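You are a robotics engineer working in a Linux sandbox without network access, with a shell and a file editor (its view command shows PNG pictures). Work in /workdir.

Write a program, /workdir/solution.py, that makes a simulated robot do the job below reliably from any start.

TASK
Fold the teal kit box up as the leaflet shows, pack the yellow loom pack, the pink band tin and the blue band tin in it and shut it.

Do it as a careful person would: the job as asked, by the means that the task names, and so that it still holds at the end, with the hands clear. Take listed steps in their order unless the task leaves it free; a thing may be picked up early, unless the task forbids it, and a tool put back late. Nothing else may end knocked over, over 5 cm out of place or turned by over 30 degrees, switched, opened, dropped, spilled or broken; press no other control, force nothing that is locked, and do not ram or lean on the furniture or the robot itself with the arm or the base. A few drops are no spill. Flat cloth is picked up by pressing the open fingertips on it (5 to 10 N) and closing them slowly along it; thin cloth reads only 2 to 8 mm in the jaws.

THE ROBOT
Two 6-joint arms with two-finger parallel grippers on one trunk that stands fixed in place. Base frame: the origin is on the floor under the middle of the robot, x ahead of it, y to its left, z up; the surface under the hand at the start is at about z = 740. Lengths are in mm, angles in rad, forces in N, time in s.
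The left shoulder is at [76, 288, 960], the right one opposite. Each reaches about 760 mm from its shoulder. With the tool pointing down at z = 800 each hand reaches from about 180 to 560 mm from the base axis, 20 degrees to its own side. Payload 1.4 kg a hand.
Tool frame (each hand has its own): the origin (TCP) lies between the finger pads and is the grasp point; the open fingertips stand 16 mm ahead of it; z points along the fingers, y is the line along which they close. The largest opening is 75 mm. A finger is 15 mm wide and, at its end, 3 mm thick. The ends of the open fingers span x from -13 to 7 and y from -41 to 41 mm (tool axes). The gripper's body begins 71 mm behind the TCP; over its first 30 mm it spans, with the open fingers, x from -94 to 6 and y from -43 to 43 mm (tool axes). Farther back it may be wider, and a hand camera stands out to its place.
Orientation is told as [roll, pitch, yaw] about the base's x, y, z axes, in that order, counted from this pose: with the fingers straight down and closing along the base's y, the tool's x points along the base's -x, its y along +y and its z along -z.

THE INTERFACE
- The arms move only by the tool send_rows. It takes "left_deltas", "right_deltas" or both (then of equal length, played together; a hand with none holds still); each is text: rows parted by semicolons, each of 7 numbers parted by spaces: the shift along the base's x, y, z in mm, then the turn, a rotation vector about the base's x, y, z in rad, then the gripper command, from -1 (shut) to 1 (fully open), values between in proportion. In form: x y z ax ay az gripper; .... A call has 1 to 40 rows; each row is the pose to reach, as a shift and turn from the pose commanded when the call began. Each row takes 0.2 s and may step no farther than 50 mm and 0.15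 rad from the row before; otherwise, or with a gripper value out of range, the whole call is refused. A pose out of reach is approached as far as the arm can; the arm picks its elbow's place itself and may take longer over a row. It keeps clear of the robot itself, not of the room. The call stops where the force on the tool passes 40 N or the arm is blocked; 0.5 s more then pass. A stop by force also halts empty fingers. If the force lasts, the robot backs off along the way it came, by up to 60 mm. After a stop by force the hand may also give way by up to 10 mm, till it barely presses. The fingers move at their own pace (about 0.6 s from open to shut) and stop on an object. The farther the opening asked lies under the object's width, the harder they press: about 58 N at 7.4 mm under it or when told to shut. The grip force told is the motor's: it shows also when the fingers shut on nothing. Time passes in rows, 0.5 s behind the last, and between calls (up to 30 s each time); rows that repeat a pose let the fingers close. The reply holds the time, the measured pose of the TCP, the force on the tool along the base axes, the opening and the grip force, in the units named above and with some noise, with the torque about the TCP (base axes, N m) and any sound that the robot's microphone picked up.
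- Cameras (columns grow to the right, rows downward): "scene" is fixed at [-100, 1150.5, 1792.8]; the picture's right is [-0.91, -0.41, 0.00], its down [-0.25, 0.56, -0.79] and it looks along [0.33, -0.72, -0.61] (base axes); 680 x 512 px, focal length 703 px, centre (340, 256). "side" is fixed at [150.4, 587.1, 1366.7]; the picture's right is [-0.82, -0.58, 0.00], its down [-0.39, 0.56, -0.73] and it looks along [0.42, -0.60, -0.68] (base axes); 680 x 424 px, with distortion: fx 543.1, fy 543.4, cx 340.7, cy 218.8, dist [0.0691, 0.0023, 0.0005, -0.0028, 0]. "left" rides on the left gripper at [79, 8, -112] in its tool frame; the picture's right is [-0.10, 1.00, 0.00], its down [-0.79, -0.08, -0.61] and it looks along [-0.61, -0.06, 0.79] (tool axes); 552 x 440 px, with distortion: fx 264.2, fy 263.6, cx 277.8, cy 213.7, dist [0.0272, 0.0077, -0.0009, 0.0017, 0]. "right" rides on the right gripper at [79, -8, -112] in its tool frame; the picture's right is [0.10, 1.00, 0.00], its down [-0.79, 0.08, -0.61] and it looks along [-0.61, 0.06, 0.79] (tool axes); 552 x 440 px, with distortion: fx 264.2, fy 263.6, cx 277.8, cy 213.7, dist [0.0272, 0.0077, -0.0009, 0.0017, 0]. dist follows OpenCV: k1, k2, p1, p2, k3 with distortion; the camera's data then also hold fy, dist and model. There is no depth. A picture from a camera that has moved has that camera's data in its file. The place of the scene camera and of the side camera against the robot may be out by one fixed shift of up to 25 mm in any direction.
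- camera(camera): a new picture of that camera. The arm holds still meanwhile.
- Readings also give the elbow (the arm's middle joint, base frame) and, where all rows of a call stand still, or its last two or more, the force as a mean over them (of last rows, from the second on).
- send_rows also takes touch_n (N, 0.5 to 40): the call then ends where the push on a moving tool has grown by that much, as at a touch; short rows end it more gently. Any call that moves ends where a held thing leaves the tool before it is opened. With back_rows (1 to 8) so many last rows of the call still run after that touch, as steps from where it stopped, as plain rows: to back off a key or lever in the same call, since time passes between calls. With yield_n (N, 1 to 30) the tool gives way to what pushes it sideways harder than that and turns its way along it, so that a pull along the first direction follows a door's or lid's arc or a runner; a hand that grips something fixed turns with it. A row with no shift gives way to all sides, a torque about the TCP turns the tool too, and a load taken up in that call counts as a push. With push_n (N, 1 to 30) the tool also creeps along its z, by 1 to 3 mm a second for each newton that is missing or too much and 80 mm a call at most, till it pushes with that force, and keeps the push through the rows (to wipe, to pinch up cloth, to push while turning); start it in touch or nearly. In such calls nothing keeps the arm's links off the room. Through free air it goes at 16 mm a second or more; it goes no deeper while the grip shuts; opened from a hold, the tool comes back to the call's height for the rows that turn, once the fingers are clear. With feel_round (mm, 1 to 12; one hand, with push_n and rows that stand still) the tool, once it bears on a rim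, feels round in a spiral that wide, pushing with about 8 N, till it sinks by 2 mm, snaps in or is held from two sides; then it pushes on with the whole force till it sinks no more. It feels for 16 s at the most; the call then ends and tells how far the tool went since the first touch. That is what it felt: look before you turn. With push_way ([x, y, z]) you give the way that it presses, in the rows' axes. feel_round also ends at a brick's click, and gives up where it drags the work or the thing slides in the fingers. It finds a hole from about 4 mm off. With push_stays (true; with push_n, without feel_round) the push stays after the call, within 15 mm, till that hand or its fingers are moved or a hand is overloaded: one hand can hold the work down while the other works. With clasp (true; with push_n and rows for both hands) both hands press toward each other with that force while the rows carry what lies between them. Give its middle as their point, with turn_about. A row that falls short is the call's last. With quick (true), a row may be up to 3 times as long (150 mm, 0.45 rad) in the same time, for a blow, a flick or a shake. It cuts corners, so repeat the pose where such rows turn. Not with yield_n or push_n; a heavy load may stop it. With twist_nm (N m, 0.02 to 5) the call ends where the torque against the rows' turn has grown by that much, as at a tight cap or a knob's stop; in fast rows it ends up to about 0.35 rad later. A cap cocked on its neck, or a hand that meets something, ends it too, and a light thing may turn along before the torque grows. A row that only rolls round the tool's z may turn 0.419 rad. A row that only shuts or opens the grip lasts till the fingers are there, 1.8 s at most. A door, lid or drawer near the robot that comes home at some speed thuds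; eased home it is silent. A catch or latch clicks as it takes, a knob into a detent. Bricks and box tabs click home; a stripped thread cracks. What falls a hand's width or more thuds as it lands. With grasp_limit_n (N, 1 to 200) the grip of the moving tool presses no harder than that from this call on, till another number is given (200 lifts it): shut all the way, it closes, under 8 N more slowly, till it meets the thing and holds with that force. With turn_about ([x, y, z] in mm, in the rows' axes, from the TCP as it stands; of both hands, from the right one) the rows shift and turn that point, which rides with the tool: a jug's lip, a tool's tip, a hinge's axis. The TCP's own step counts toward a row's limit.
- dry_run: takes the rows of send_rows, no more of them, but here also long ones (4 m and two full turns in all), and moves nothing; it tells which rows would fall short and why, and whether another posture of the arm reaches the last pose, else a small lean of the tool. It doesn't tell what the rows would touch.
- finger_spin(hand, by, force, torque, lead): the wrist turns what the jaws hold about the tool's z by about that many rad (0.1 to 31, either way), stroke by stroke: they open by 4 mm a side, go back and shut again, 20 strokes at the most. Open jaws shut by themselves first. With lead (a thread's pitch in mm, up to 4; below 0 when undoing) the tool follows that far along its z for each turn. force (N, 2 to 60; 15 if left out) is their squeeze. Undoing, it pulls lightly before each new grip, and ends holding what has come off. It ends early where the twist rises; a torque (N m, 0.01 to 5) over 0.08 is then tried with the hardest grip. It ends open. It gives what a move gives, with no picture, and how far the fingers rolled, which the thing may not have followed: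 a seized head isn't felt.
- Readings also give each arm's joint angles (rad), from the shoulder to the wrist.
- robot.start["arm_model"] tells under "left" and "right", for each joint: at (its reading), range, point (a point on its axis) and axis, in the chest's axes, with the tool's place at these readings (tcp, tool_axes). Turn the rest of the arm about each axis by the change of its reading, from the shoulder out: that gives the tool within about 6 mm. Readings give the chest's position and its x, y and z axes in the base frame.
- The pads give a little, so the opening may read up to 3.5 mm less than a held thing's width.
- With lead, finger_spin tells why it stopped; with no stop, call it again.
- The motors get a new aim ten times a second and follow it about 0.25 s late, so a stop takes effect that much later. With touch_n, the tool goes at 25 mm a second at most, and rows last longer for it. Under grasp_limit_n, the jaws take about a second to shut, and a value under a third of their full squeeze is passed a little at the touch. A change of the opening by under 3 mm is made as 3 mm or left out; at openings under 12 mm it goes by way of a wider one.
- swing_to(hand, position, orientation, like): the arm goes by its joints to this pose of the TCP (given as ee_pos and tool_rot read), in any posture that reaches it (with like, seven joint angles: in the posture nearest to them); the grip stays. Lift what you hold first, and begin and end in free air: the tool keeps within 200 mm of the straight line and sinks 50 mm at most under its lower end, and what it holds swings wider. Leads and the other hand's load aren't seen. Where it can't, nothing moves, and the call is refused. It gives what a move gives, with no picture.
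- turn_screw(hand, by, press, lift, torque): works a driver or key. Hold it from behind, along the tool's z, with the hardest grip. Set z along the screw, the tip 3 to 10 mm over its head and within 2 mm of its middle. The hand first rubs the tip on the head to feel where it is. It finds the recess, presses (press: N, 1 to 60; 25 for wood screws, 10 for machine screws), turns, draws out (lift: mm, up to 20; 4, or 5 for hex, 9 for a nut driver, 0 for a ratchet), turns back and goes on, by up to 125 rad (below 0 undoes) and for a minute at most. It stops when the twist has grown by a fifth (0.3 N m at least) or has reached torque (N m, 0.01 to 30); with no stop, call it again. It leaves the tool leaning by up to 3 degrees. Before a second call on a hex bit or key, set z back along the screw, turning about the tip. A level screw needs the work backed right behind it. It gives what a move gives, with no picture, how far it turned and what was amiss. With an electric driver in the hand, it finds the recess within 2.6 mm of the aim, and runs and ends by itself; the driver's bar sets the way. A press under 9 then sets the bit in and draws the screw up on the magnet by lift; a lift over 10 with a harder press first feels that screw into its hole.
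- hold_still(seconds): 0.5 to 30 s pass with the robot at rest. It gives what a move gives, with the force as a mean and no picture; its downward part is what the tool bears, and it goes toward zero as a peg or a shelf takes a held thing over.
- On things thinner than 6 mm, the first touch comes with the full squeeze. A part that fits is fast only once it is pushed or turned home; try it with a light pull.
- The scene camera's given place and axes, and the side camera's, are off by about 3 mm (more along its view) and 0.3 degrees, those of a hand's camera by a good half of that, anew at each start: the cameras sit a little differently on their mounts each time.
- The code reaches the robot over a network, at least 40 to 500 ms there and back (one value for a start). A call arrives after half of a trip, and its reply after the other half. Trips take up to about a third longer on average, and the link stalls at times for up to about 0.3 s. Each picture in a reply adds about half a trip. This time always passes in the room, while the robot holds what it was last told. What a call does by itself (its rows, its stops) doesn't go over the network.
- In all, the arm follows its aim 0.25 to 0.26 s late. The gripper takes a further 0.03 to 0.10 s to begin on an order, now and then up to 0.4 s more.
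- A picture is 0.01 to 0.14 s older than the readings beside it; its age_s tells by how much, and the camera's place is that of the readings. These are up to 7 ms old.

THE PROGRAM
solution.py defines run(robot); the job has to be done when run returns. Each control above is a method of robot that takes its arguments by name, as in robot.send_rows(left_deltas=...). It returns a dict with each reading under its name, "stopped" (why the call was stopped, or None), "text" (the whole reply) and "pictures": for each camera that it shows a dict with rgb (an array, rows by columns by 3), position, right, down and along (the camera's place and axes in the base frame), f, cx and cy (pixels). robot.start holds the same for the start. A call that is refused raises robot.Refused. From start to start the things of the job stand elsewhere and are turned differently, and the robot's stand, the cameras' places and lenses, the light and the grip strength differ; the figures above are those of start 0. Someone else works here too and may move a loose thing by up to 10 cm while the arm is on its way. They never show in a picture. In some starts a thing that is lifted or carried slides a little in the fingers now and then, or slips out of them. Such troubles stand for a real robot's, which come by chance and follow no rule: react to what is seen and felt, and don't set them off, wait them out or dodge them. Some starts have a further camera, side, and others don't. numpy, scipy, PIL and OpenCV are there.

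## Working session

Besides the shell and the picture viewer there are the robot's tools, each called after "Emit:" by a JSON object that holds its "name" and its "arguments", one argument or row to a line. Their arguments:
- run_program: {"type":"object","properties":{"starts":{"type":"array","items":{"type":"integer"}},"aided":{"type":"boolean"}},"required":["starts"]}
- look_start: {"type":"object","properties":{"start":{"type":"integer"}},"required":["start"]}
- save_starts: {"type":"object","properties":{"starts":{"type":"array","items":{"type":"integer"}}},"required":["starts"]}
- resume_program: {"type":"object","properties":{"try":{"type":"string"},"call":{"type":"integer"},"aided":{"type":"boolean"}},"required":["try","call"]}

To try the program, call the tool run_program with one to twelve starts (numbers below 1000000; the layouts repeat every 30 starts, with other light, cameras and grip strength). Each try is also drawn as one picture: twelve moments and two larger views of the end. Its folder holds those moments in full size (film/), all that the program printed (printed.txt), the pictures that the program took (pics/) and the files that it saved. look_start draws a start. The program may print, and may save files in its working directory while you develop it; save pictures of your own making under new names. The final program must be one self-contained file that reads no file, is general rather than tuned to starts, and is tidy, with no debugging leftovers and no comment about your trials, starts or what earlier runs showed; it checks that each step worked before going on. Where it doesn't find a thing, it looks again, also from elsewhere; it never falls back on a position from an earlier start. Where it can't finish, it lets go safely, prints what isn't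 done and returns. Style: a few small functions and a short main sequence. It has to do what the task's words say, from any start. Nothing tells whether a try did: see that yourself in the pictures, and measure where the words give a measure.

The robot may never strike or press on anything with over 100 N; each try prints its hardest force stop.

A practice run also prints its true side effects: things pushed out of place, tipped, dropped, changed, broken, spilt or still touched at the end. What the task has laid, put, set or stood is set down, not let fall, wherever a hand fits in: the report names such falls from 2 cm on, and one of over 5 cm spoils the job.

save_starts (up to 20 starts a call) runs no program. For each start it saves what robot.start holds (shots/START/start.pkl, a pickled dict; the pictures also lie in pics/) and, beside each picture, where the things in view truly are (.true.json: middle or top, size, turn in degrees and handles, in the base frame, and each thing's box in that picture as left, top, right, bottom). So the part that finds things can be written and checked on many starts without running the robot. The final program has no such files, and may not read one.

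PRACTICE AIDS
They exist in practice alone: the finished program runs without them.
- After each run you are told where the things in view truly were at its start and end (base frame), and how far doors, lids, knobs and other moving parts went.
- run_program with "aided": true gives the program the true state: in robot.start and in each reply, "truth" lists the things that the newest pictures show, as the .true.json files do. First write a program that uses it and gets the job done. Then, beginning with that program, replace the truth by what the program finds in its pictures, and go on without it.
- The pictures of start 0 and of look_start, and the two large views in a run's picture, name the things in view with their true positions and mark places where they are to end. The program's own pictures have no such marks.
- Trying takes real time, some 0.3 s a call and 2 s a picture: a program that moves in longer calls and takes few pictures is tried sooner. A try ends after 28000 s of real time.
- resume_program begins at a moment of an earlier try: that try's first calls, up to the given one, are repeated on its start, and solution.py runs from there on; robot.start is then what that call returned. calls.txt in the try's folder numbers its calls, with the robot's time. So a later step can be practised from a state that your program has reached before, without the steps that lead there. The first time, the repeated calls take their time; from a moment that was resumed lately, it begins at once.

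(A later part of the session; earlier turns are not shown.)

```bash
cd /workdir && ls && wc -l src/*.py && cat src/a_core.py
```

```text
bak
dev
pics
runs
shots
solution.py
src
start0
  348 src/a_core.py
  200 src/b_see.py
   98 src/c_survey.py
  142 src/d_hands.py
  130 src/e_walls.py
  127 src/f_sides.py
  119 src/g_lid.py
  145 src/h_goods.py
  164 src/y_main.py
 1473 total
"""Folds the teal kit box, packs the loom pack and the two tins in it and shuts it.

Lengths are in mm and angles in degrees, except for joint angles and rotation vectors (rad).
The box frame lies under the middle of the box's floor: x to the right, y toward the lid, z up.
Hand poses are those of the point between the fingertips, written for the right hand in the box
frame; for the left hand they are mirrored.
"""
import re

import cv2
import numpy as np
from numpy.linalg import inv, norm
from scipy.ndimage import map_coordinates
from scipy.optimize import least_squares
from scipy.spatial.transform import Rotation

LEFT, RIGHT = -1, 1
NAME = {LEFT: "left", RIGHT: "right"}
TABLE = 740.0
CARD = 1.5
FREE = (0, 0, 0)


class Trouble(Exception):
    """A step did not work."""


# ---------------------------------------------------------------- poses

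def pose(turn=(0, 0, 0), at=(0, 0, 0)):
    matrix = np.eye(4)
    matrix[:3, :3] = cv2.Rodrigues(np.array(turn, float))[0]
    matrix[:3, 3] = at
    return matrix


def shift(x=0, y=0, z=0):
    return pose(at=(x, y, z))


def rx(angle):
    return pose((np.radians(angle), 0, 0))


def ry(angle):
    return pose((0, np.radians(angle), 0))


def rz(angle):
    return pose((0, 0, np.radians(angle)))


def sin(angle):
    return np.sin(np.radians(angle))


def cos(angle):
    return np.cos(np.radians(angle))


def heading(frame):
    return np.degrees(np.arctan2(frame[1, 0], frame[0, 0]))


def apply(frame, points):
    return np.asarray(points) @ frame[:3, :3].T + frame[:3, 3]


def difference(a, b):
    """The shift and the rotation vector that lead from pose a to pose b."""
    return b[:3, 3] - a[:3, 3], Rotation.from_matrix(b[:3, :3] @ a[:3, :3].T).as_rotvec()


def blend(a, b, share):
    way, turn = difference(a, b)
    return shift(*(a[:3, 3] + way * share)) @ pose(turn * share) @ shift(*-a[:3, 3]) @ a


def steps(a, b, longest, widest):
    way, turn = difference(a, b)
    return int(max(norm(way) / longest, norm(turn) / widest)) + 1


def hand(x=0, y=0, z=0, yaw=0, out=0, front=0):
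    """A hand pose. At yaw 0 the camera is in front and the fingers close along x; at 90 it is
    on the outer side. The hand's body leans outward by `out` and to the front by `front`."""
    return shift(x, y, z) @ ry(out) @ rx(front) @ rz(yaw + 90) @ ry(180)


def back(target, distance):
    """The same pose, drawn back along the fingers."""
    return target @ shift(0, 0, -distance)


def mirrored(side, target):
    return np.diag([side, 1, 1, 1.0]) @ target @ np.diag([1, side, 1, 1.0])


TIP = shift(0, 0, 16)


# ---------------------------------------------------------------- the arms

class Arm:
    """One arm's kinematics, its calibration and what it was last told."""

    JOINTS = [0, 1, 3, 4, 5, 6]
    STIFFNESS = np.array([80, 80, 80, 10, 10, 10.0])
    FRICTION = np.array([0.18, 0.42, 0.35, 0.055, 0.048, 0.042])
    FARTHEST = 110  # with its command much farther off than this, the arm counts as blocked
    # How far joint zeros, the arm's base and its camera's mount may lie from their stated places.
    SPREAD = np.r_[np.radians([1.5, 1, 1, 4, 3, 3, 0.6, 0.9, 3]), 30, 30, 6, np.radians([0.2] * 3), [1.3] * 3]

    def __init__(self, side, start):
        self.side, self.name = side, NAME[side]
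        model, chest = start["arm_model"][self.name], np.array(start["chest position"])
        self.home, self.range, points, axes = (np.array(model[key])[self.JOINTS]
                                               for key in ("at", "range", "point", "axis"))
        self.points, self.axes = points + chest, axes / norm(axes, axis=1)[:, None]
        self.tool = pose(Rotation.from_matrix(np.array(model["tool_axes"]).T).as_rotvec(), model["tcp"] + chest)
        self.error, self.sightings = np.zeros(18), []
        self.drift, self.told, self.adrift = np.zeros(6), 75.0, False
        self.read(start)
        self.rest(self.reading)

    def chain(self, q):
        """The TCP's pose at joint angles q, and each joint's place and axis."""
        frame, points, axes = np.eye(4), [], []
        for point, axis, angle in zip(self.points, self.axes, q - self.home):
            points.append(apply(frame, point))
            axes.append(frame[:3, :3] @ axis)
            joint = pose(axis * angle)
            joint[:3, 3] = point - joint[:3, :3] @ point
            frame = frame @ joint
        return frame @ self.tool, np.array(points), np.array(axes)

    def solve(self, target, q):
        """Joint angles near q for a TCP pose, and by how much they miss it."""
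        for _ in range(40):
            tcp, points, axes = self.chain(q)
            way, turn = difference(tcp, target)
            miss = np.r_[way, 200 * turn]
            if norm(miss) < 0.03:
                break
            jacobian = np.hstack([np.cross(axes, tcp[:3, 3] - points), 200 * axes]).T
            change = np.linalg.solve(jacobian.T @ jacobian + 25 * np.eye(6), jacobian.T @ miss)
            q = q + change * min(1, 0.4 / np.abs(change).max())
        return q, norm(miss)

    def base(self, error=None):
        error = self.error if error is None else error
        return shift(350, 0, TABLE) @ pose(error[6:9], error[9:12]) @ shift(-350, 0, -TABLE)

    def tcp(self, q, error=None):
        """Where the TCP truly is when the joints read q."""
        error = self.error if error is None else error
        return self.base(error) @ self.chain(q + error[:6])[0]

    def tip(self):
        return self.tcp(self.q) @ TIP

    def reach(self, tip, q, margin=0.01):
        """Joint readings near q that bring the fingertips to a pose, or None."""
        q, miss = self.solve(inv(self.base()) @ tip @ inv(TIP), q + self.error[:6])
        q = q - self.error[:6]
        inside = np.all(q > self.range[:, 0] + margin) and np.all(q < self.range[:, 1] - margin)
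        return q if miss < 1 and inside else None

    def levers(self, q):
        """Joint torques per newton at the fingertips."""
        tcp, points, axes = self.chain(q)
        return np.cross(axes, (tcp @ TIP)[:3, 3] - points) / 1000

    def lag(self, q, push):
        """How far the soft joints must be told beyond q to rest there and push so hard."""
        return (self.levers(q) @ push + self.drift * self.FRICTION) / self.STIFFNESS

    def plan(self, tip, push):
        """Works out the TCP pose to command for the next row."""
        q = self.reach(tip, self.goal)
        if q is None:
            raise Trouble(f"the {self.name} hand cannot reach far enough")
        self.drift = np.clip(self.drift + (q - self.goal) / 0.003, -1, 1)
        self.goal, self.aim, self.push = q, tip, push
        tcp = self.chain(q)[0]
        for _ in range(3):
            self.planned = self.chain(q + self.lag(q, push))[0]
            push = push * min(1, self.FARTHEST / norm(difference(tcp, self.planned)[0] + 1e-6))

    def words(self, command, width):
        """A row as the robot takes it."""
        return " ".join(f"{v:.4f}" for v in np.r_[(*difference(self.command, command), width / 37.5 - 1)])

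    def read(self, reply):
        turn = Rotation.from_euler("xyz", reply[self.name + "_tool_rot"]).as_rotvec()
        self.reading = pose(turn, reply[self.name + "_ee_pos"]) @ ry(180)
        self.q = self.solve(self.reading, np.array(reply[self.name + "_joint angles"])[self.JOINTS])[0]
        self.opening = reply[self.name + "_grip_width"]

    def rest(self, command):
        """Drops what was planned: the next move starts from where the hand is."""
        self.command = self.planned = command
        self.goal, self.aim, self.push, self.width = self.q, self.tip(), np.zeros(3), self.told

    def learn(self, mount, camera):
        """Refits the calibration with one more true pose of the hand's camera; returns the worst misfit."""
        self.sightings.append((self.q, mount, camera))

        def misfit(scaled):
            error, parts = scaled * self.SPREAD, [scaled]
            for q, mount, camera in self.sightings:
                to_tip = inv(mount) @ TIP
                way, turn = difference(self.camera(q, mount, error) @ to_tip, camera @ to_tip)
                parts += [way, 220 * turn]
            return np.concatenate(parts)

        fit = least_squares(misfit, self.error / self.SPREAD, loss="soft_l1", f_scale=2, max_nfev=8)
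        self.correct(fit.x * self.SPREAD)
        return np.abs(fit.fun[18:]).max()

    def correct(self, error):
        self.error = error
        self.aim = self.tcp(self.goal) @ TIP

    def camera(self, q, mount, error=None):
        error = self.error if error is None else error
        return self.tcp(q, error) @ mount @ pose(error[12:15], error[15:])


def leg(arms, goals, step):
    """The rows that lead the arms to their goals: in each, a TCP command and an opening for each arm."""
    goals = dict(zip(arms, goals))
    count = max(max(steps(arm.aim, target, step, 0.1), int(abs(width - arm.width) / 13) + 1, int(norm(push - arm.push) / 2.6) + 1)
                for arm, (target, width, push) in goals.items())
    for left in range(count, 0, -1):
        for arm, (target, width, push) in goals.items():
            arm.width += (width - arm.width) / left
            arm.plan(blend(arm.aim, target, 1 / left), arm.push + (push - arm.push) / left)
        yield {arm: (arm.planned, arm.width) for arm in arms}


def spaced(rows):
    """The same rows, with more put in where a step would be longer than the robot allows."""
    last, fine = {arm: arm.command for arm in rows[0]}, []
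    for row in rows:
        parts = max(steps(last[arm], command, 48, 0.145) for arm, (command, _) in row.items())
        fine += [{arm: (blend(last[arm], command, part / parts), width) for arm, (command, width) in row.items()}
                 for part in range(1, parts + 1)]
        last = {arm: command for arm, (command, _) in row.items()}
    return fine


class Rig:
    """The robot, and what is known of the job: the box's pose and folds, the station where it is folded,
    the hand that holds it, the sounds heard, the places of the goods and which of them the right hand carries."""

    def __init__(self, robot):
        self.robot = robot
        self.arms = {side: Arm(side, robot.start) for side in NAME}
        self.box, self.folds, self.station = np.eye(4), {}, None
        self.holder, self.heard = None, ""
        self.places, self.load, self.lifted, self.goods_edge = {}, None, set(), 0

    def aim(self, side):
        return mirrored(side, inv(self.box) @ self.arms[side].aim)

    def tip(self, side):
        return mirrored(side, inv(self.box) @ self.arms[side].tip())

    def move(self, side, *keys, step=12, wait=1, **options):
        """Leads a hand through keys: each a pose, or (pose, opening) or (pose, opening, push)."""
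        self.together({side: keys}, step, wait, **options)

    def together(self, keys, step=12, wait=1, **options):
        """The same for one or both hands; they arrive at their keys at the same time."""
        arms = [self.arms[side] for side in keys]
        try:
            rows = [row for goals in zip(*keys.values()) for row in leg(arms, map(self.goal, arms, goals), step)]
            rows += rows[-1:] * wait
            while rows:
                rows = self.send(spaced(rows), options)
        except Trouble:
            for arm in arms:
                arm.rest(arm.command)
            raise

    def goal(self, arm, key):
        """A key's pose, opening and push in the base frame; what it leaves out stays as it is."""
        target, width, push = (*key, None)[:3] if isinstance(key, tuple) else (key, None, None)
        return (self.box @ mirrored(arm.side, target), arm.width if width is None else min(width, 75),
                arm.push if push is None else self.box[:3, :3] @ np.multiply(push, (arm.side, 1, 1)))

    def send(self, rows, options):
        """Plays as many rows as one call takes; returns those that are left."""
        deltas = {arm.name + "_deltas": ";".join(arm.words(*row[arm]) for row in rows[:40]) for arm in rows[0]}
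        if "fall short" in self.robot.dry_run(**deltas)["text"]:
            raise Trouble("a move would fall short")
        reply = self.robot.send_rows(**deltas, **options)
        self.heard += reply["text"]
        stop = re.search(r"row (\d+)", reply["stopped"] or "")
        played = min(int(stop[1]) if stop else 40, len(rows))
        for arm, order in rows[played - 1].items():
            arm.command, arm.told = order
        orders = {arm: (arm.command, arm.told) for arm in self.arms.values()}
        for arm in orders:
            before = arm.reading
            arm.read(reply)
            if reply["stopped"]:
                arm.command, arm.adrift = arm.reading if arm in rows[0] else before, True
        if not reply["stopped"]:
            return rows[played:]
        # Card that slides out from between open fingers ends a call too; the move then simply goes on.
        if any(f"({arm.name} hand): the held thing left" in reply["stopped"] and arm.told > 2 for arm in rows[0]):
            return [{**orders, **row} for row in rows[played - 1:]]
        for arm in orders:
            arm.rest(arm.command)
        raise Trouble(reply["stopped"])

    def anchor(self, side):
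        """After a stop the commanded pose is only roughly known: this sets it anew, in free air."""
        arm = self.arms[side]
        if arm.adrift:
            turn = Rotation.from_matrix((arm.command @ ry(180))[:3, :3]).as_euler("xyz")
            arm.read(self.robot.swing_to(hand=arm.name, position=arm.command[:3, 3].tolist(), orientation=turn.tolist(),
                                         like=np.insert(arm.q, 2, 0).tolist()))
            arm.adrift = False

    def grasp(self, side, force=200):
        """Shuts the fingers with no more than that force; returns the opening."""
        self.move(side, (self.aim(side), 0), wait=3, grasp_limit_n=force)
        for _ in range(4):
            before = self.arms[side].opening
            self.move(side, self.aim(side), wait=0)
            if before - self.arms[side].opening < 0.5:
                break
        return self.arms[side].opening

    def view(self, camera):
        """A new picture of a hand's camera (given by its side) or of a fixed one (by name)."""
        name = NAME.get(camera, camera)
        if camera in NAME:
            self.anchor(camera)
        view = View(self.robot.camera(camera=name)["pictures"][name])
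        if camera in NAME:
            arm = self.arms[camera]
            view.mount = inv(arm.reading) @ view.pose
            view.pose = arm.camera(arm.q, view.mount)
        return view
```

```bash
cd /workdir && cat src/b_see.py src/c_survey.py
```

```text
# ---------------------------------------------------------------- the box's shape

def symmetric(half):
    return half + [(-x, y) for x, y in reversed(half)]


def blank_panels():
    """For each panel of the flat blank: its parent, a point of its crease, its way out, its rim."""
    panels = {
        "floor": (None, (0, 0), (0, 1), symmetric([(85.7, -51), (85.7, 51)])),
        "front": ("floor", (0, -51), (0, -1), symmetric([(7.5, -94), (10.5, -101.2), (83.3, -101.2), (83.3, -51)])),
        "back": ("floor", (0, 51), (0, 1), symmetric([(83.3, 51), (83.3, 100), (77.2, 101)])),
        "lid": ("back", (0, 101), (0, 1), symmetric([(77.2, 101), (77.2, 200.6)])),
        "tuck": ("lid", (0, 200.6), (0, 1), symmetric([(72, 200.6), (72, 228), (65.6, 241.5), (52, 245.8)]))}
    ear = [(83.3, 53), (129.8, 56.7), (129.8, 83.8), (105, 98.3), (83.3, 99.6)]
    wing = [(77.2, 103.5), (86, 106), (96.4, 113), (107.5, 127), (118.5, 146), (118.5, 182), (77.2, 196.5)]
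    for side in NAME:
        for name, parent, rim in (
                ("front ear", "front", [(x, -y) for x, y in ear]), ("back ear", "back", ear), ("wing", "lid", wing),
                ("outer", "floor", [(85.7, -52.6), (135.7, -52.6), (135.7, 52.6), (85.7, 52.6)]),
                ("top", ("outer", side), [(135.7, -48.8), (140.4, -48.6), (140.4, 48.6), (135.7, 48.8)]),
                ("inner", ("top", side), [(140.4, -48.6), (189, -45.7), (189, 45.7), (140.4, 48.6)])):
            rim = [(side * x, y) for x, y in rim]
            panels[name, side] = parent, rim[0], (side, 0), rim
    return panels


def rim_samples(rim, spacing=3.0):
    """Points along a rim, each with the rim's direction and its outward normal."""
    rim = np.array(rim, float)
    sense = np.sign(cv2.contourArea(rim.astype(np.float32), True))
    for a, b in zip(rim, np.roll(rim, -1, 0)):
        along = (b - a) / norm(b - a)
        for t in np.linspace(0, 1, int(norm(b - a) / spacing) + 2)[:-1]:
            yield [*(a + t * (b - a)), 0], [*along, 0], [sense * along[1], -sense * along[0], 0]


PANELS = blank_panels()
RIMS = [np.array(list(rim_samples(panel[3]))) for panel in PANELS.values()]
OWNER = np.concatenate([np.full(len(rim), i) for i, rim in enumerate(RIMS)])
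SAMPLES = np.concatenate(RIMS)


def panel_frames(folds):
    frames = {None: shift(z=CARD / 2)}
    for name, (parent, crease, way, _) in PANELS.items():
        turn = np.radians(folds.get(name, 0)) * np.array([way[1], -way[0], 0])
        frames[name] = frames[parent] @ shift(*crease) @ pose(turn) @ shift(*np.negative(crease))
    return np.array([frames[name] for name in PANELS])


def placed(frames, owner, points):
    return np.einsum("nij,nj->ni", frames[owner, :3, :3], points) + frames[owner, :3, 3]


# ---------------------------------------------------------------- seeing the box

class View:
    """A picture with its camera. `card` is 1 on teal, -1 on the light table and 0 where unsure."""

    def __init__(self, picture):
        self.rgb = picture["rgb"].astype(np.float32)
        axes = np.array([picture["right"], picture["down"], picture["along"]]).T
        self.pose = pose(Rotation.from_matrix(axes).as_rotvec(), picture["position"])
        self.focal = np.array([picture["f"], picture.get("fy", picture["f"])])
        self.centre = np.array([picture["cx"], picture["cy"]])
        self.lens = picture.get("dist", np.zeros(5))
        smooth = cv2.GaussianBlur(self.rgb, (0, 0), 0.8) + 6
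        cyan = smooth[..., 1:].mean(2)
        self.teal = (cyan - smooth[..., 0]) / (cyan + smooth[..., 0])
        light = np.clip((smooth[..., 0] - 70) / 25, 0, 1)
        self.card = np.clip((self.teal - 0.15) / 0.08, -light, 1)

    def project(self, points, camera=None):
        local = apply(inv(self.pose if camera is None else camera), points)
        depth = np.maximum(local[..., 2], 1)
        x, y = np.clip(local[..., 0] / depth, -3, 3), np.clip(local[..., 1] / depth, -3, 3)
        k1, k2, p1, p2, k3 = self.lens
        r = x * x + y * y
        gain = 1 + r * (k1 + r * (k2 + r * k3))
        return np.stack([x * gain + 2 * p1 * x * y + p2 * (r + 2 * x * x),
                         y * gain + 2 * p2 * x * y + p1 * (r + 2 * y * y)], -1) * self.focal + self.centre


def pick(image, pixels, outside=0.0):
    return map_coordinates(image, [pixels[..., 1], pixels[..., 0]], order=1, cval=outside)


def beyond(name, folds):
    """Whether a panel moves with one of these folds."""
    return name is not None and (name in folds or beyond(PANELS[name][0], folds))


def filled(view, pixels, panels):
    """A mask of these panels, from the pixels of all rims."""
    mask = np.zeros(view.card.shape, np.uint8)
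    for index in panels:
        cv2.fillPoly(mask, [np.int32(pixels[OWNER == index] * 8)], 1, shift=3)
    return mask


def cover(view, box, folds):
    """How much more card than table the picture shows where the box would be."""
    pixels = view.project(placed(box @ panel_frames(folds), OWNER, SAMPLES[:, 0]))
    return (view.card * filled(view, pixels, range(len(PANELS)))).sum()


def outline(view, box, folds, without=()):
    """The box's silhouette: for each point its panel, its place on that, its pixel and normal."""
    shown = np.array([not beyond(name, without) for name in PANELS])
    frames = box @ panel_frames(folds)
    point, along, outward = SAMPLES[:, 0], SAMPLES[:, 1], SAMPLES[:, 2]
    at, ahead, outside, above = (view.project(placed(frames, OWNER, point + d)) for d in (0, along, outward, (0, 0, 1)))
    normal = (ahead - at)[:, ::-1] * (1, -1)
    normal /= norm(normal, axis=1)[:, None] + 1e-9
    normal *= np.sign(((outside - at) * normal).sum(1))[:, None]
    face = np.sign(((above - at) * normal).sum(1))[:, None] * CARD / 2
    mask = filled(view, at, np.flatnonzero(shown))
    at = at + face * (above - at)
    keep = np.all([pick(mask, at + d * normal, 1) == 0 for d in (2.5, 5)], 0) & shown[OWNER]
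    return OWNER[keep], (point + face * (0, 0, 1))[keep], at[keep], normal[keep]


def agreement(view, box, folds):
    """How many points of the silhouette have card inside and table outside, less those reversed."""
    _, _, at, normal = outline(view, box, folds)
    return (pick(view.card, at - 3 * normal) - pick(view.card, at + 3 * normal)).sum() / 2


def search(view, box, folds, reach, turn, without=()):
    """The best pose of the box on the table within so many mm and degrees of the given one."""
    while reach > 3:
        owner, points, at, normal = outline(view, box, folds, without)
        if len(owner) < 20:
            break
        some = np.linspace(0, len(owner) - 1, 150).astype(int)
        points = placed(panel_frames(folds), owner[some], points[some])
        count = 21 if reach > 40 else 9
        gap = 2 * reach / (count - 1) * view.focal[0] / norm(view.pose[:3, 3] - box[:3, 3])
        card = cv2.GaussianBlur(view.card, (0, 0), max(gap / 2.5, 1))
        steps = np.linspace(-reach, reach, count)
        ways = np.array([(x, y, 0) for x in steps for y in steps])
        best = []
        for angle in np.linspace(-turn, turn, count):
            pixels = view.project(apply(box @ rz(angle), points) + ways[:, None])
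            across = normal[some] * max(gap * 0.6, 2.5)
            score = (pick(card, pixels - across) - pick(card, pixels + across)).sum(1)
            best.append((score.max(), angle, ways[score.argmax()]))
        _, angle, way = max(best, key=lambda each: each[0])
        box = shift(*way) @ box @ rz(angle)
        reach, turn = reach * 2.5 / (count - 1), turn * 3 / (count - 1)
    return box


def edges(view, at, normal, span):
    """Where the picture changes from card to table within `span` pixels of each point."""
    steps = np.arange(-span - 3, span + 3.1, 0.5)
    line = at[:, None] + steps[:, None] * normal[:, None]
    teal, red = pick(view.teal, line, np.nan), pick(view.rgb[..., 0], line, np.nan)
    valid = (teal[:, :-12] - teal[:, 12:] > 0.15) & (red[:, 12:] > red[:, :-12] * 1.6 + 10) & (red[:, 12:] > 70)
    strength = np.nan_to_num(valid * (red[:, 7:-5] - red[:, 5:-7]))
    best = strength.argmax(1)
    ramp = np.take_along_axis(red, best[:, None] + np.arange(13), 1)
    low, high = ramp[:, :2].mean(1)[:, None], ramp[:, -2:].mean(1)[:, None]
    offset = steps[best] + 6.05 - 0.5 * np.clip((ramp - low) / (high - low + 1e-6), 0, 1).sum(1)
    return at + np.nan_to_num(offset)[:, None] * normal, (strength.max(1) > 8) & np.isfinite(offset)


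def refine(view, box, folds, loose=(), camera_spread=(0.004, 1.2), box_spread=20.0):
    """Fits the camera's pose, the box's pose and the loose folds to the edges in the picture.
    Returns them with the number of edge points that agree."""
    spread = np.r_[np.repeat(camera_spread, 3), box_spread, box_spread, box_spread / 2, [15] * len(loose)]
    start, scaled, agreeing = view.pose, np.zeros(len(spread)), 0

    def state(scaled):
        x = scaled * spread
        angles = {**folds, **{name: folds.get(name, 0) + d for name, d in zip(loose, x[9:])}}
        return start @ pose(x[:3], x[3:6]), box @ shift(x[6], x[7]) @ rz(x[8]), angles

    for span in (12, 7, 4, 2):
        view.pose, *shape = state(scaled)
        owner, points, at, normal = outline(view, *shape)
        target, found = edges(view, at, normal, span)
        if found.sum() < 25:
            agreeing = 0
            break
        owner, points, target, normal = owner[found], points[found], target[found], normal[found]

        def misfit(scaled):
            camera, place, angles = state(scaled)
            pixels = view.project(placed(place @ panel_frames(angles), owner, points), camera)
            off, soft = ((pixels - target) * normal).sum(1), max(span / 5, 0.5)
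            return np.r_[np.sign(off) * np.sqrt(np.log1p((off / soft) ** 2)) * 0.4, scaled]

        fit = least_squares(misfit, scaled, method="lm", max_nfev=12 * len(scaled))
        scaled, agreeing = fit.x, int((np.abs(fit.fun[:len(owner)]) < 0.55).sum())
    view.pose = start
    return (*state(scaled), agreeing)


# ---------------------------------------------------------------- finding the blank

def spot(x, y, turn=0):
    """A box frame at a place on the table, turned by so much from facing the robot."""
    return shift(x, y, TABLE) @ rz(turn - 90)


def seen_from(rig, side, frame):
    """Turns hand poses in another box frame into poses in the present one."""
    flip = np.diag([side, 1, 1, 1.0])
    return flip @ inv(rig.box) @ frame @ flip


def stand_aside(rig, *sides):
    keys = {}
    for side in sides:
        frame = spot(330, np.clip(rig.box[1, 3], 0, 200))
        keys[side] = [(seen_from(rig, side, frame) @ hand(260, -20, 170, 30, 5, 15), None, FREE)]
    rig.together(keys, step=40, wait=0)


def locate(rig, view, *loose, reach=110):
    """Finds the box anew in a picture and measures the loose folds; tells whether it is seen clearly."""
    fits = []
    for box in (rig.box, *(search(view, rig.box, rig.folds, reach, 25, without) for without in {(), loose})):
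        folds = dict(rig.folds)
        for name in loose:
            folds[name] = max(range(-50, 140, 3), key=lambda angle: cover(view, box, {**folds, name: angle}))
        fits.append(refine(view, box, folds, loose))
    _, box, folds, agreeing = max(fits, key=lambda fit: fit[3])
    if DEBUG: print('agreeing', agreeing, end='')
    if agreeing > 115:
        rig.box, rig.folds = box, folds
    return agreeing > 115


def look(rig, side, *loose):
    """Looks at the box with a hand's camera, if need be from a second place."""
    for place, reach in (((75, -40, 165, 25, 12, 20), 110), ((130, -20, 175, 45, 20, 20), 170)):
        frame = spot(np.clip(rig.box[0, 3], 365, 400), rig.box[1, 3])
        rig.move(side, (seen_from(rig, side, frame) @ hand(*place), 0, FREE), step=35, wait=2)
        if locate(rig, rig.view(side), *loose, reach=reach):
            return
    raise Trouble("the box is not seen clearly")


def find_blank(rig, views):
    """Takes the blank's rough pose from the picture that shows it best."""
    found = [(search(view, spot(360, 130), {}, 240, 60), view) for view in views]
    box, view = max(found, key=lambda each: agreement(each[1], each[0], {}))
    seen = agreement(view, box, {}) > 220
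    rig.box = box if seen else spot(360, 130)
    return seen


def calibrate(rig, side):
    """Looks at the blank from several postures to learn where the hand truly is."""
    arm, misfit = rig.arms[side], 0
    frame = spot(np.clip(rig.box[0, 3] + 40, 365, 390), np.clip(rig.box[1, 3], 40, 160 if side == LEFT else 110))
    for x, y, z, *turns in ((75, -40, 165, 25, 12, 20), (30, -30, 120, 0, 0, 15), (90, -20, 85, -10, 40, 5),
                            (30, 0, 70, 10, 0, 28), (60, -20, 110, 45, -5, 15), (110, 10, 80, 50, 25, 22),
                            (130, 30, 110, 90, 10, 10), (100, 0, 70, 90, 38, 10), (70, 20, 70, 70, 15, -8)):
        rig.move(side, (seen_from(rig, side, frame) @ hand(x, y, z, *turns), 30), step=35, wait=2)
        view = rig.view(side)
        view.pose = rig.box @ inv(search(view, rig.box, {}, 40 if arm.sightings else 90, 10)) @ view.pose
        camera, _, _, agreeing = refine(view, rig.box, {}, camera_spread=(0.05, 15), box_spread=0.01)
        if agreeing > 110:
            misfit = arm.learn(view.mount, camera)
    stand_aside(rig, side)
    if DEBUG: print('calibrated', side, len(arm.sightings), round(misfit, 1))
    return len(arm.sightings) >= 6 and misfit < 12


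def survey(rig):
    """Finds the blank and calibrates both arms on it; begins anew if it did not lie still meanwhile."""
    views = [View(picture) for picture in rig.robot.start["pictures"].values()]
    for _ in range(4):
        seen = find_blank(rig, views)
        stand_aside(rig, LEFT, RIGHT)
        if seen and calibrate(rig, LEFT) and calibrate(rig, RIGHT):
            # The box was only roughly found: what both arms agree on as their offset is rather the box's.
            common = np.zeros(18)
            common[8:11] = np.mean([arm.error[8:11] for arm in rig.arms.values()], 0)
            rig.box = before = inv(rig.arms[LEFT].base(common)) @ rig.box
            for arm in rig.arms.values():
                arm.correct(arm.error - common)
            look(rig, LEFT)
            if DEBUG: print('still', difference(before, rig.box)[0])
            if steps(before, rig.box, 7, 0.05) == 1:
                return
        stand_aside(rig, LEFT, RIGHT)
        for arm in rig.arms.values():
            arm.sightings = []
            arm.correct(np.zeros(18))
        views = [rig.view(name) for name in rig.robot.start["pictures"]]
    raise Trouble("the flat box was not seen clearly")
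```

```bash
cd /workdir && cat src/d_hands.py src/e_walls.py
```

```text
# ---------------------------------------------------------------- holding and moving the box

READY = (190, -25, 110, 50, 25, 12)


def lowest(target, width=0):
    """How far the lowest corner of the fingertips lies under the point between them."""
    return -min((target[:3, :3] @ (x, y, 0))[2] for x in (-5, 6) for y in (-3 - width / 2, 3 + width / 2))


def on_card(target, width=0):
    return shift(z=CARD + lowest(target, width) - 1) @ target


def press(rig, target, width, force):
    """Sets the right hand's fingertips down and presses."""
    rig.move(RIGHT, (back(shift(z=35) @ target, 55), width, FREE), shift(z=12) @ target, step=30, wait=0)
    rig.move(RIGHT, target, (target, None, (0, 0, -1.5)), (target, None, (0, 0, -force)), step=5)


def press_on(rig, x, y):
    """Holds flat card down with two fingertips, the right hand leaning out of the other's way."""
    turn = np.interp(rig.box[:2, 3].sum(), (500, 620), (0, -25))
    press(rig, on_card(shift(x, y) @ rz(turn) @ hand(yaw=90, out=38), 64), 64, 18)


def lift_off(rig, *sides):
    rig.together({side: [(rig.aim(side), None, FREE), shift(z=12) @ rig.aim(side),
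                         back(shift(z=45) @ rig.aim(side), 25)] for side in sides}, step=25, wait=0)


def drag(rig, goal, sides=(LEFT, RIGHT), force=5):
    """Slides the open blank to a new place under the fingertips; they keep in front of a lid that stands."""
    starts, ends = {}, {}
    far = 1.5 if rig.folds.get("back", 0) > 60 else np.clip((rig.box[0, 3] - 290) / 100, 0, 1)
    for side in sides:
        turned = seen_from(rig, side, spot(0, 0)) @ hand(yaw=75, out=28, front=12 * far)
        turned[:3, 3] = 0
        place = (112 - side * np.interp(rig.box[1, 3], (90, 170), (30, 0)), 25 - 35 * far, 0)
        starts[side] = shift(*place) @ on_card(turned)
        ends[side] = shift(*apply(seen_from(rig, side, goal), place)) @ on_card(turned)
    rig.together({side: [(back(at, 70), 0, FREE), shift(z=12) @ at] for side, at in starts.items()}, step=30, wait=0)
    rig.together({side: [at, (at, None, (0, 0, -1.5)), (at, None, (0, 0, -force))] for side, at in starts.items()}, step=5)
    keys = {}
    for side in sides:
        way, off = ends[side][:3, 3] - starts[side][:3, 3], rig.tip(side)[:3, 3] - starts[side][:3, 3]
        off, push = shift(*off[:2]), force * (0.36 * way / max(norm(way), 5) - (0, 0, 1))
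        keys[side] = [(off @ starts[side], None, push), off @ ends[side]]
    rig.together(keys, step=12)
    rig.box = goal
    for side in sides:
        rig.arms[side].aim = rig.arms[side].tip()
    lift_off(rig, *sides)


def free_blank(rig):
    """The goods' board may lie on the blank's flap: holds the board and draws the blank away from it."""
    find_goods(rig, *GOODS)
    first, middle, last = sorted((place[:2, 3] for place in rig.places.values()), key=lambda at: at[1])
    across = (last - first)[::-1] * (48, -48) / norm(last - first)
    beside = min((at + way for at in (first, middle, last) for way in (across, -across)),
                 key=lambda at: at[1] + 2 * max(abs(at[0] - 385), 65))

    for _ in range(3):
        gap = apply(rig.box, SAMPLES[:, 0])[:, 1].min() - last[1]
        if gap > 72:
            rig.goods_edge = last[1]
            return stand_aside(rig, RIGHT)
        press(rig, inv(rig.box) @ spot(*beside) @ hand(z=BOARD + 3, front=15), 0, 2.5)
        drag(rig, shift(0, 92 - gap) @ rig.box, [LEFT], 17)
        lift_off(rig, RIGHT)
        look(rig, LEFT)
    raise Trouble("the flat box did not come free of the board")


def bring(rig, goal, near=20):
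    """Drags the blank till it is seen to lie near the goal."""
    for _ in range(3):
        if steps(rig.box, goal, near, near / 200) == 1:
            break
        drag(rig, goal)
        look(rig, LEFT)


def clamp(rig, side, grip):
    """Shuts the fingers on the front wall and presses the box on the table."""
    rig.move(side, (grip, 0), (grip, None, FREE), wait=2)
    if not 0.5 < rig.arms[side].opening < 3:
        raise Trouble("the front wall is not between the fingers")
    rig.move(side, (grip, None, (0, 0, -15)))
    rig.move(side, shift(0, (rig.tip(side) - grip)[1, 3]) @ grip, wait=0)
    rig.holder = side


def let_go(rig):
    side, rig.holder = rig.holder, None
    if side:
        aim = rig.aim(side)
        rig.move(side, (aim, None, FREE), (aim, rig.arms[side].opening + 18), aim, back(aim, 55), hand(*READY), step=20, wait=0)


def hold(rig, side, grip=hand(47, -51, 38, 90, 48)):
    """Takes the box by its upright front wall."""
    if rig.holder != side:
        let_go(rig)
        rig.move(-side, hand(*READY), step=30, wait=0)
        look(rig, side)
        rig.move(side, (back(shift(z=40) @ grip, 30), 30, FREE), back(grip, 35), grip, step=20, wait=0)
        clamp(rig, side, grip)


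def carry(rig, goal, *helpers):
    """Moves the held box just clear of the table."""
    keys = {}
    for side in (rig.holder, *helpers):
        grip = rig.aim(side)
        moved = seen_from(rig, side, goal) @ grip
        keys[side] = [(grip, None, FREE), shift(z=3) @ grip, shift(z=3) @ moved, moved,
                      (moved, None, (0, 0, -15 * (side == rig.holder)))]
    rig.together(keys, wait=2)
    rig.box = goal


def withdraw(rig):
    """After a trouble: the holding hand presses the box down again, the others draw back."""
    if rig.holder and rig.arms[rig.holder].opening < 0.5:
        rig.holder = None
    if rig.load and rig.arms[RIGHT].opening < GOODS[rig.load][3] - 8:
        rig.load = None
    for side, arm in rig.arms.items():
        aim = rig.aim(side)
        if side == rig.holder:
            rig.move(side, (shift(z=37 - aim[2, 3]) @ aim, 0, (0, 0, -15)))
        elif aim[2, 3] < 160:
            width = 0 if side == RIGHT and rig.load else arm.opening + 18
            rig.move(side, (aim, width, FREE), aim, back(aim, 20), shift(z=max(85 - aim[2, 3], 20)) @ back(aim, 45), wait=0)
    for side in NAME:
        if side != rig.holder:
            rig.move(side, hand(*READY), step=25, wait=0)
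            stand_aside(rig, side)


# ---------------------------------------------------------------- the front and back walls

def flip(rig, crease, y, length, grip):
    """Raises a flat flap on the left by the grip of one finger pad on its edge, and pinches it.
    The hand is turned so that the pad meets the edge with its lowest corner."""
    turned = hand(yaw=-12, out=4, front=3.5)

    def pad(reach, height):
        return shift(crease + reach, y, height + lowest(turned)) @ turned @ shift(0, 27.5)

    def lead(*keys, step=4):
        """The right hand, which holds the card down, pushes against the left so that the card stays."""
        holding = [(rig.aim(RIGHT), None, (push[0] / 2, 0, -18)) for _, _, push in keys]
        rig.together({LEFT: keys, RIGHT: holding}, step)

    def stroke(force):
        rig.move(LEFT, (pad(length + 10, 12), 55, FREE), step=20, wait=0)
        rig.move(LEFT, pad(length + 9, 1), (pad(length + 8, -1), None, (0, 0, -2)), step=4)
        table = (rig.tip(LEFT) - pad(0, 0))[2, 3]

        def arc(angle, force, under=0):
            across = min(angle / 10, 1.5)
            push = (-force * cos(angle) - across * sin(angle), 0, across * cos(angle) - force * sin(angle))
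            return pad(length * cos(angle), table + length * sin(angle) - under), None, push

        lead((pad(length, table), None, (-2, 0, -2)), (pad(length, table), None, (-force, 0, -2)))
        off = -3 - (rig.tip(LEFT) - pad(length, 0))[0, 3]
        rig.box = rig.box @ shift(off * (abs(off) < 9))
        lead(arc(0, force), arc(15, force), arc(32, force))
        return arc(45, 4, 2), arc(58, 2, 4), arc(72, 1, 9)

    for force in (9, 11):
        rig.move(LEFT, (pad(length + 10, 50), 55, FREE), step=35, wait=0)
        # The first stroke only sets the edge off the table, so that the second takes it higher on the pad.
        stroke(force)
        lead((pad(length, 22), None, FREE), step=12)
        lead(*stroke(force - 2), step=5)
        lead((shift(-15) @ grip, None, FREE), (grip, 4, FREE), (grip, 0, FREE), (grip, 0, FREE), step=7)
        if 0.5 < rig.arms[LEFT].opening < 3:
            return
    raise Trouble("a flap did not come off the table")


def drop_flap(rig):
    aim = rig.aim(LEFT)
    rig.move(LEFT, (aim, None, FREE), (shift(14) @ aim, 50), back(shift(25) @ aim, 45), wait=0)


def start_back_wall(rig, goal):
    """Lifts the lid by a wing, takes the box to `goal` and there bends the back wall half way up."""
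    grip = hand(77.2, 158, 20, 0, 6, 0)

    def held(wall, lid):
        return shift(0, 51 + 50 * cos(wall), 50 * sin(wall)) @ rx(lid) @ shift(0, -101) @ grip

    press_on(rig, 58, np.interp(rig.box[:2, 3].sum(), (520, 570), (120, 80)))
    flip(rig, 77.2, 168, 41.3, grip)
    rig.folds["wing", LEFT] = 43
    lift_off(rig, RIGHT)
    stand_aside(rig, RIGHT)
    rig.move(LEFT, *[seen_from(rig, LEFT, blend(rig.box, goal, share ** 2)) @ held(15 * share, 56 * share)
                     for share in np.linspace(0, 1, 8)])
    rig.box = goal @ shift(0, -4)
    press_on(rig, 60, -5)
    rig.move(LEFT, (held(45, 56), None, (0, -0.5, 0.5)), (held(65, 56), None, (0, -1.5, 0.5)), (held(85, 56), None, (0, -2.2, 0)))
    rig.move(LEFT, (held(60, 52), None, FREE), held(38, 42), wait=0)
    drop_flap(rig)
    lift_off(rig, RIGHT)


def start_front_wall(rig):
    """Bends the front wall by its ear, far enough for a finger to get behind its edge."""
    grip, crease = hand(83.3, -77, 22, 0, 6, np.interp(rig.box[0, 3], (385, 415), (8, 14))), shift(0, -51)

    def held(wall):
        return crease @ rx(-wall) @ inv(crease) @ grip

    rig.move(LEFT, hand(140, -20, 110, 0, 6, 6), step=30, wait=0)
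    press_on(rig, 60, -5)
    flip(rig, 83.3, -69, 46.5, grip)
    rig.folds["front ear", LEFT] = 45
    rig.move(LEFT, held(14), held(28), held(46), wait=2)
    rig.move(LEFT, held(22), wait=0)
    drop_flap(rig)
    lift_off(rig, RIGHT)


def fold_back_wall(rig):
    """Pushes the back wall so far over that it springs back to upright. The finger starts behind
    the lid, since it would bend the ear if it came behind the wall while that leans back."""
    def finger(y, z, ahead=0, down=0, out=50):
        return hand(64, y, z, 0, out, 3), 0, (0, -ahead, -down)

    rig.move(LEFT, hand(*READY), step=30, wait=0)
    press_on(rig, 155, 0)
    rig.move(LEFT, (hand(180, 100, 70, 0, 35, 20), 0), hand(150, 112, 14, 0, 39, 16), step=25, wait=0)
    rig.move(LEFT, finger(112, 14), finger(105, 35), finger(85, 55, 0.7), finger(60, 65, 1.2), finger(46, 62, 1.5))
    rig.move(LEFT, finger(48, 42, 2.2), finger(38, 40, 2.6), finger(26, 36, 2.8, 1), finger(18, 28, 2.8, 2.5, 44),
             finger(14, 20, 3.8, 6, 30), finger(11, 13, 4.2, 8, 18), step=8)
    for force in range(9, 30):
        _, y, z = rig.tip(LEFT)[:3, 3]
        if np.degrees(np.arctan2(z, y - 51)) > 154:
            break
        rig.move(LEFT, finger(11, 13, min(3 + force / 7, 5), force, 18))
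    rig.move(LEFT, finger(14, 20, 3, 6, 25), finger(16, 28, 1, 2, 40), finger(30, 38), finger(50, 42), finger(72, 40),
             hand(160, 85, 45, 0, 38, 17), wait=0)
    rig.move(LEFT, hand(190, 70, 70, 0, 35, 20), hand(*READY), step=25, wait=0)
    lift_off(rig, RIGHT)
    rig.folds.update({("wing", LEFT): 35, ("front ear", LEFT): 38, ("back ear", LEFT): -20, ("back ear", RIGHT): -20})


def raise_front_wall(rig):
    """Pushes the front wall upright with one finger and takes the box by it."""
    def pad(wall, radius=49, front=16):
        return hand(52, -51 - radius * cos(wall), radius * sin(wall) - 10, 90, 38 + wall / 9, front) @ shift(0, -18)

    def arc(wall, across, along, *more):
        """The pad lifts the edge that it grips; a push along the wall would only slide the box."""
        return pad(wall, *more), None, rx(-wall)[:3, :3] @ (0, along, across)

    rig.move(LEFT, (hand(*READY), 36), step=30, wait=0)
    press(rig, on_card(hand(56, 9, front=42), 44), 44, 15)
    rig.move(LEFT, shift(45, 0, 55) @ pad(15, 62), shift(z=30) @ pad(15, 62), pad(15, 62), step=20, wait=0)
    sweep = arc(18, 0.5, 2), arc(30, 1.7, 1.5), arc(45, 2.6, 1), arc(60, 2.8, 0.5), arc(72, 2.8, 0), arc(90, 2.6, 0, 44, 5)
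    rig.together({LEFT: sweep, RIGHT: [(rig.aim(RIGHT), None, (0, -1.5, -15))] * len(sweep)}, step=7)
    rig.folds["front"] = 90
    clamp(rig, LEFT, hand(52, -51, 36, 90, 48))
    lift_off(rig, RIGHT)
```

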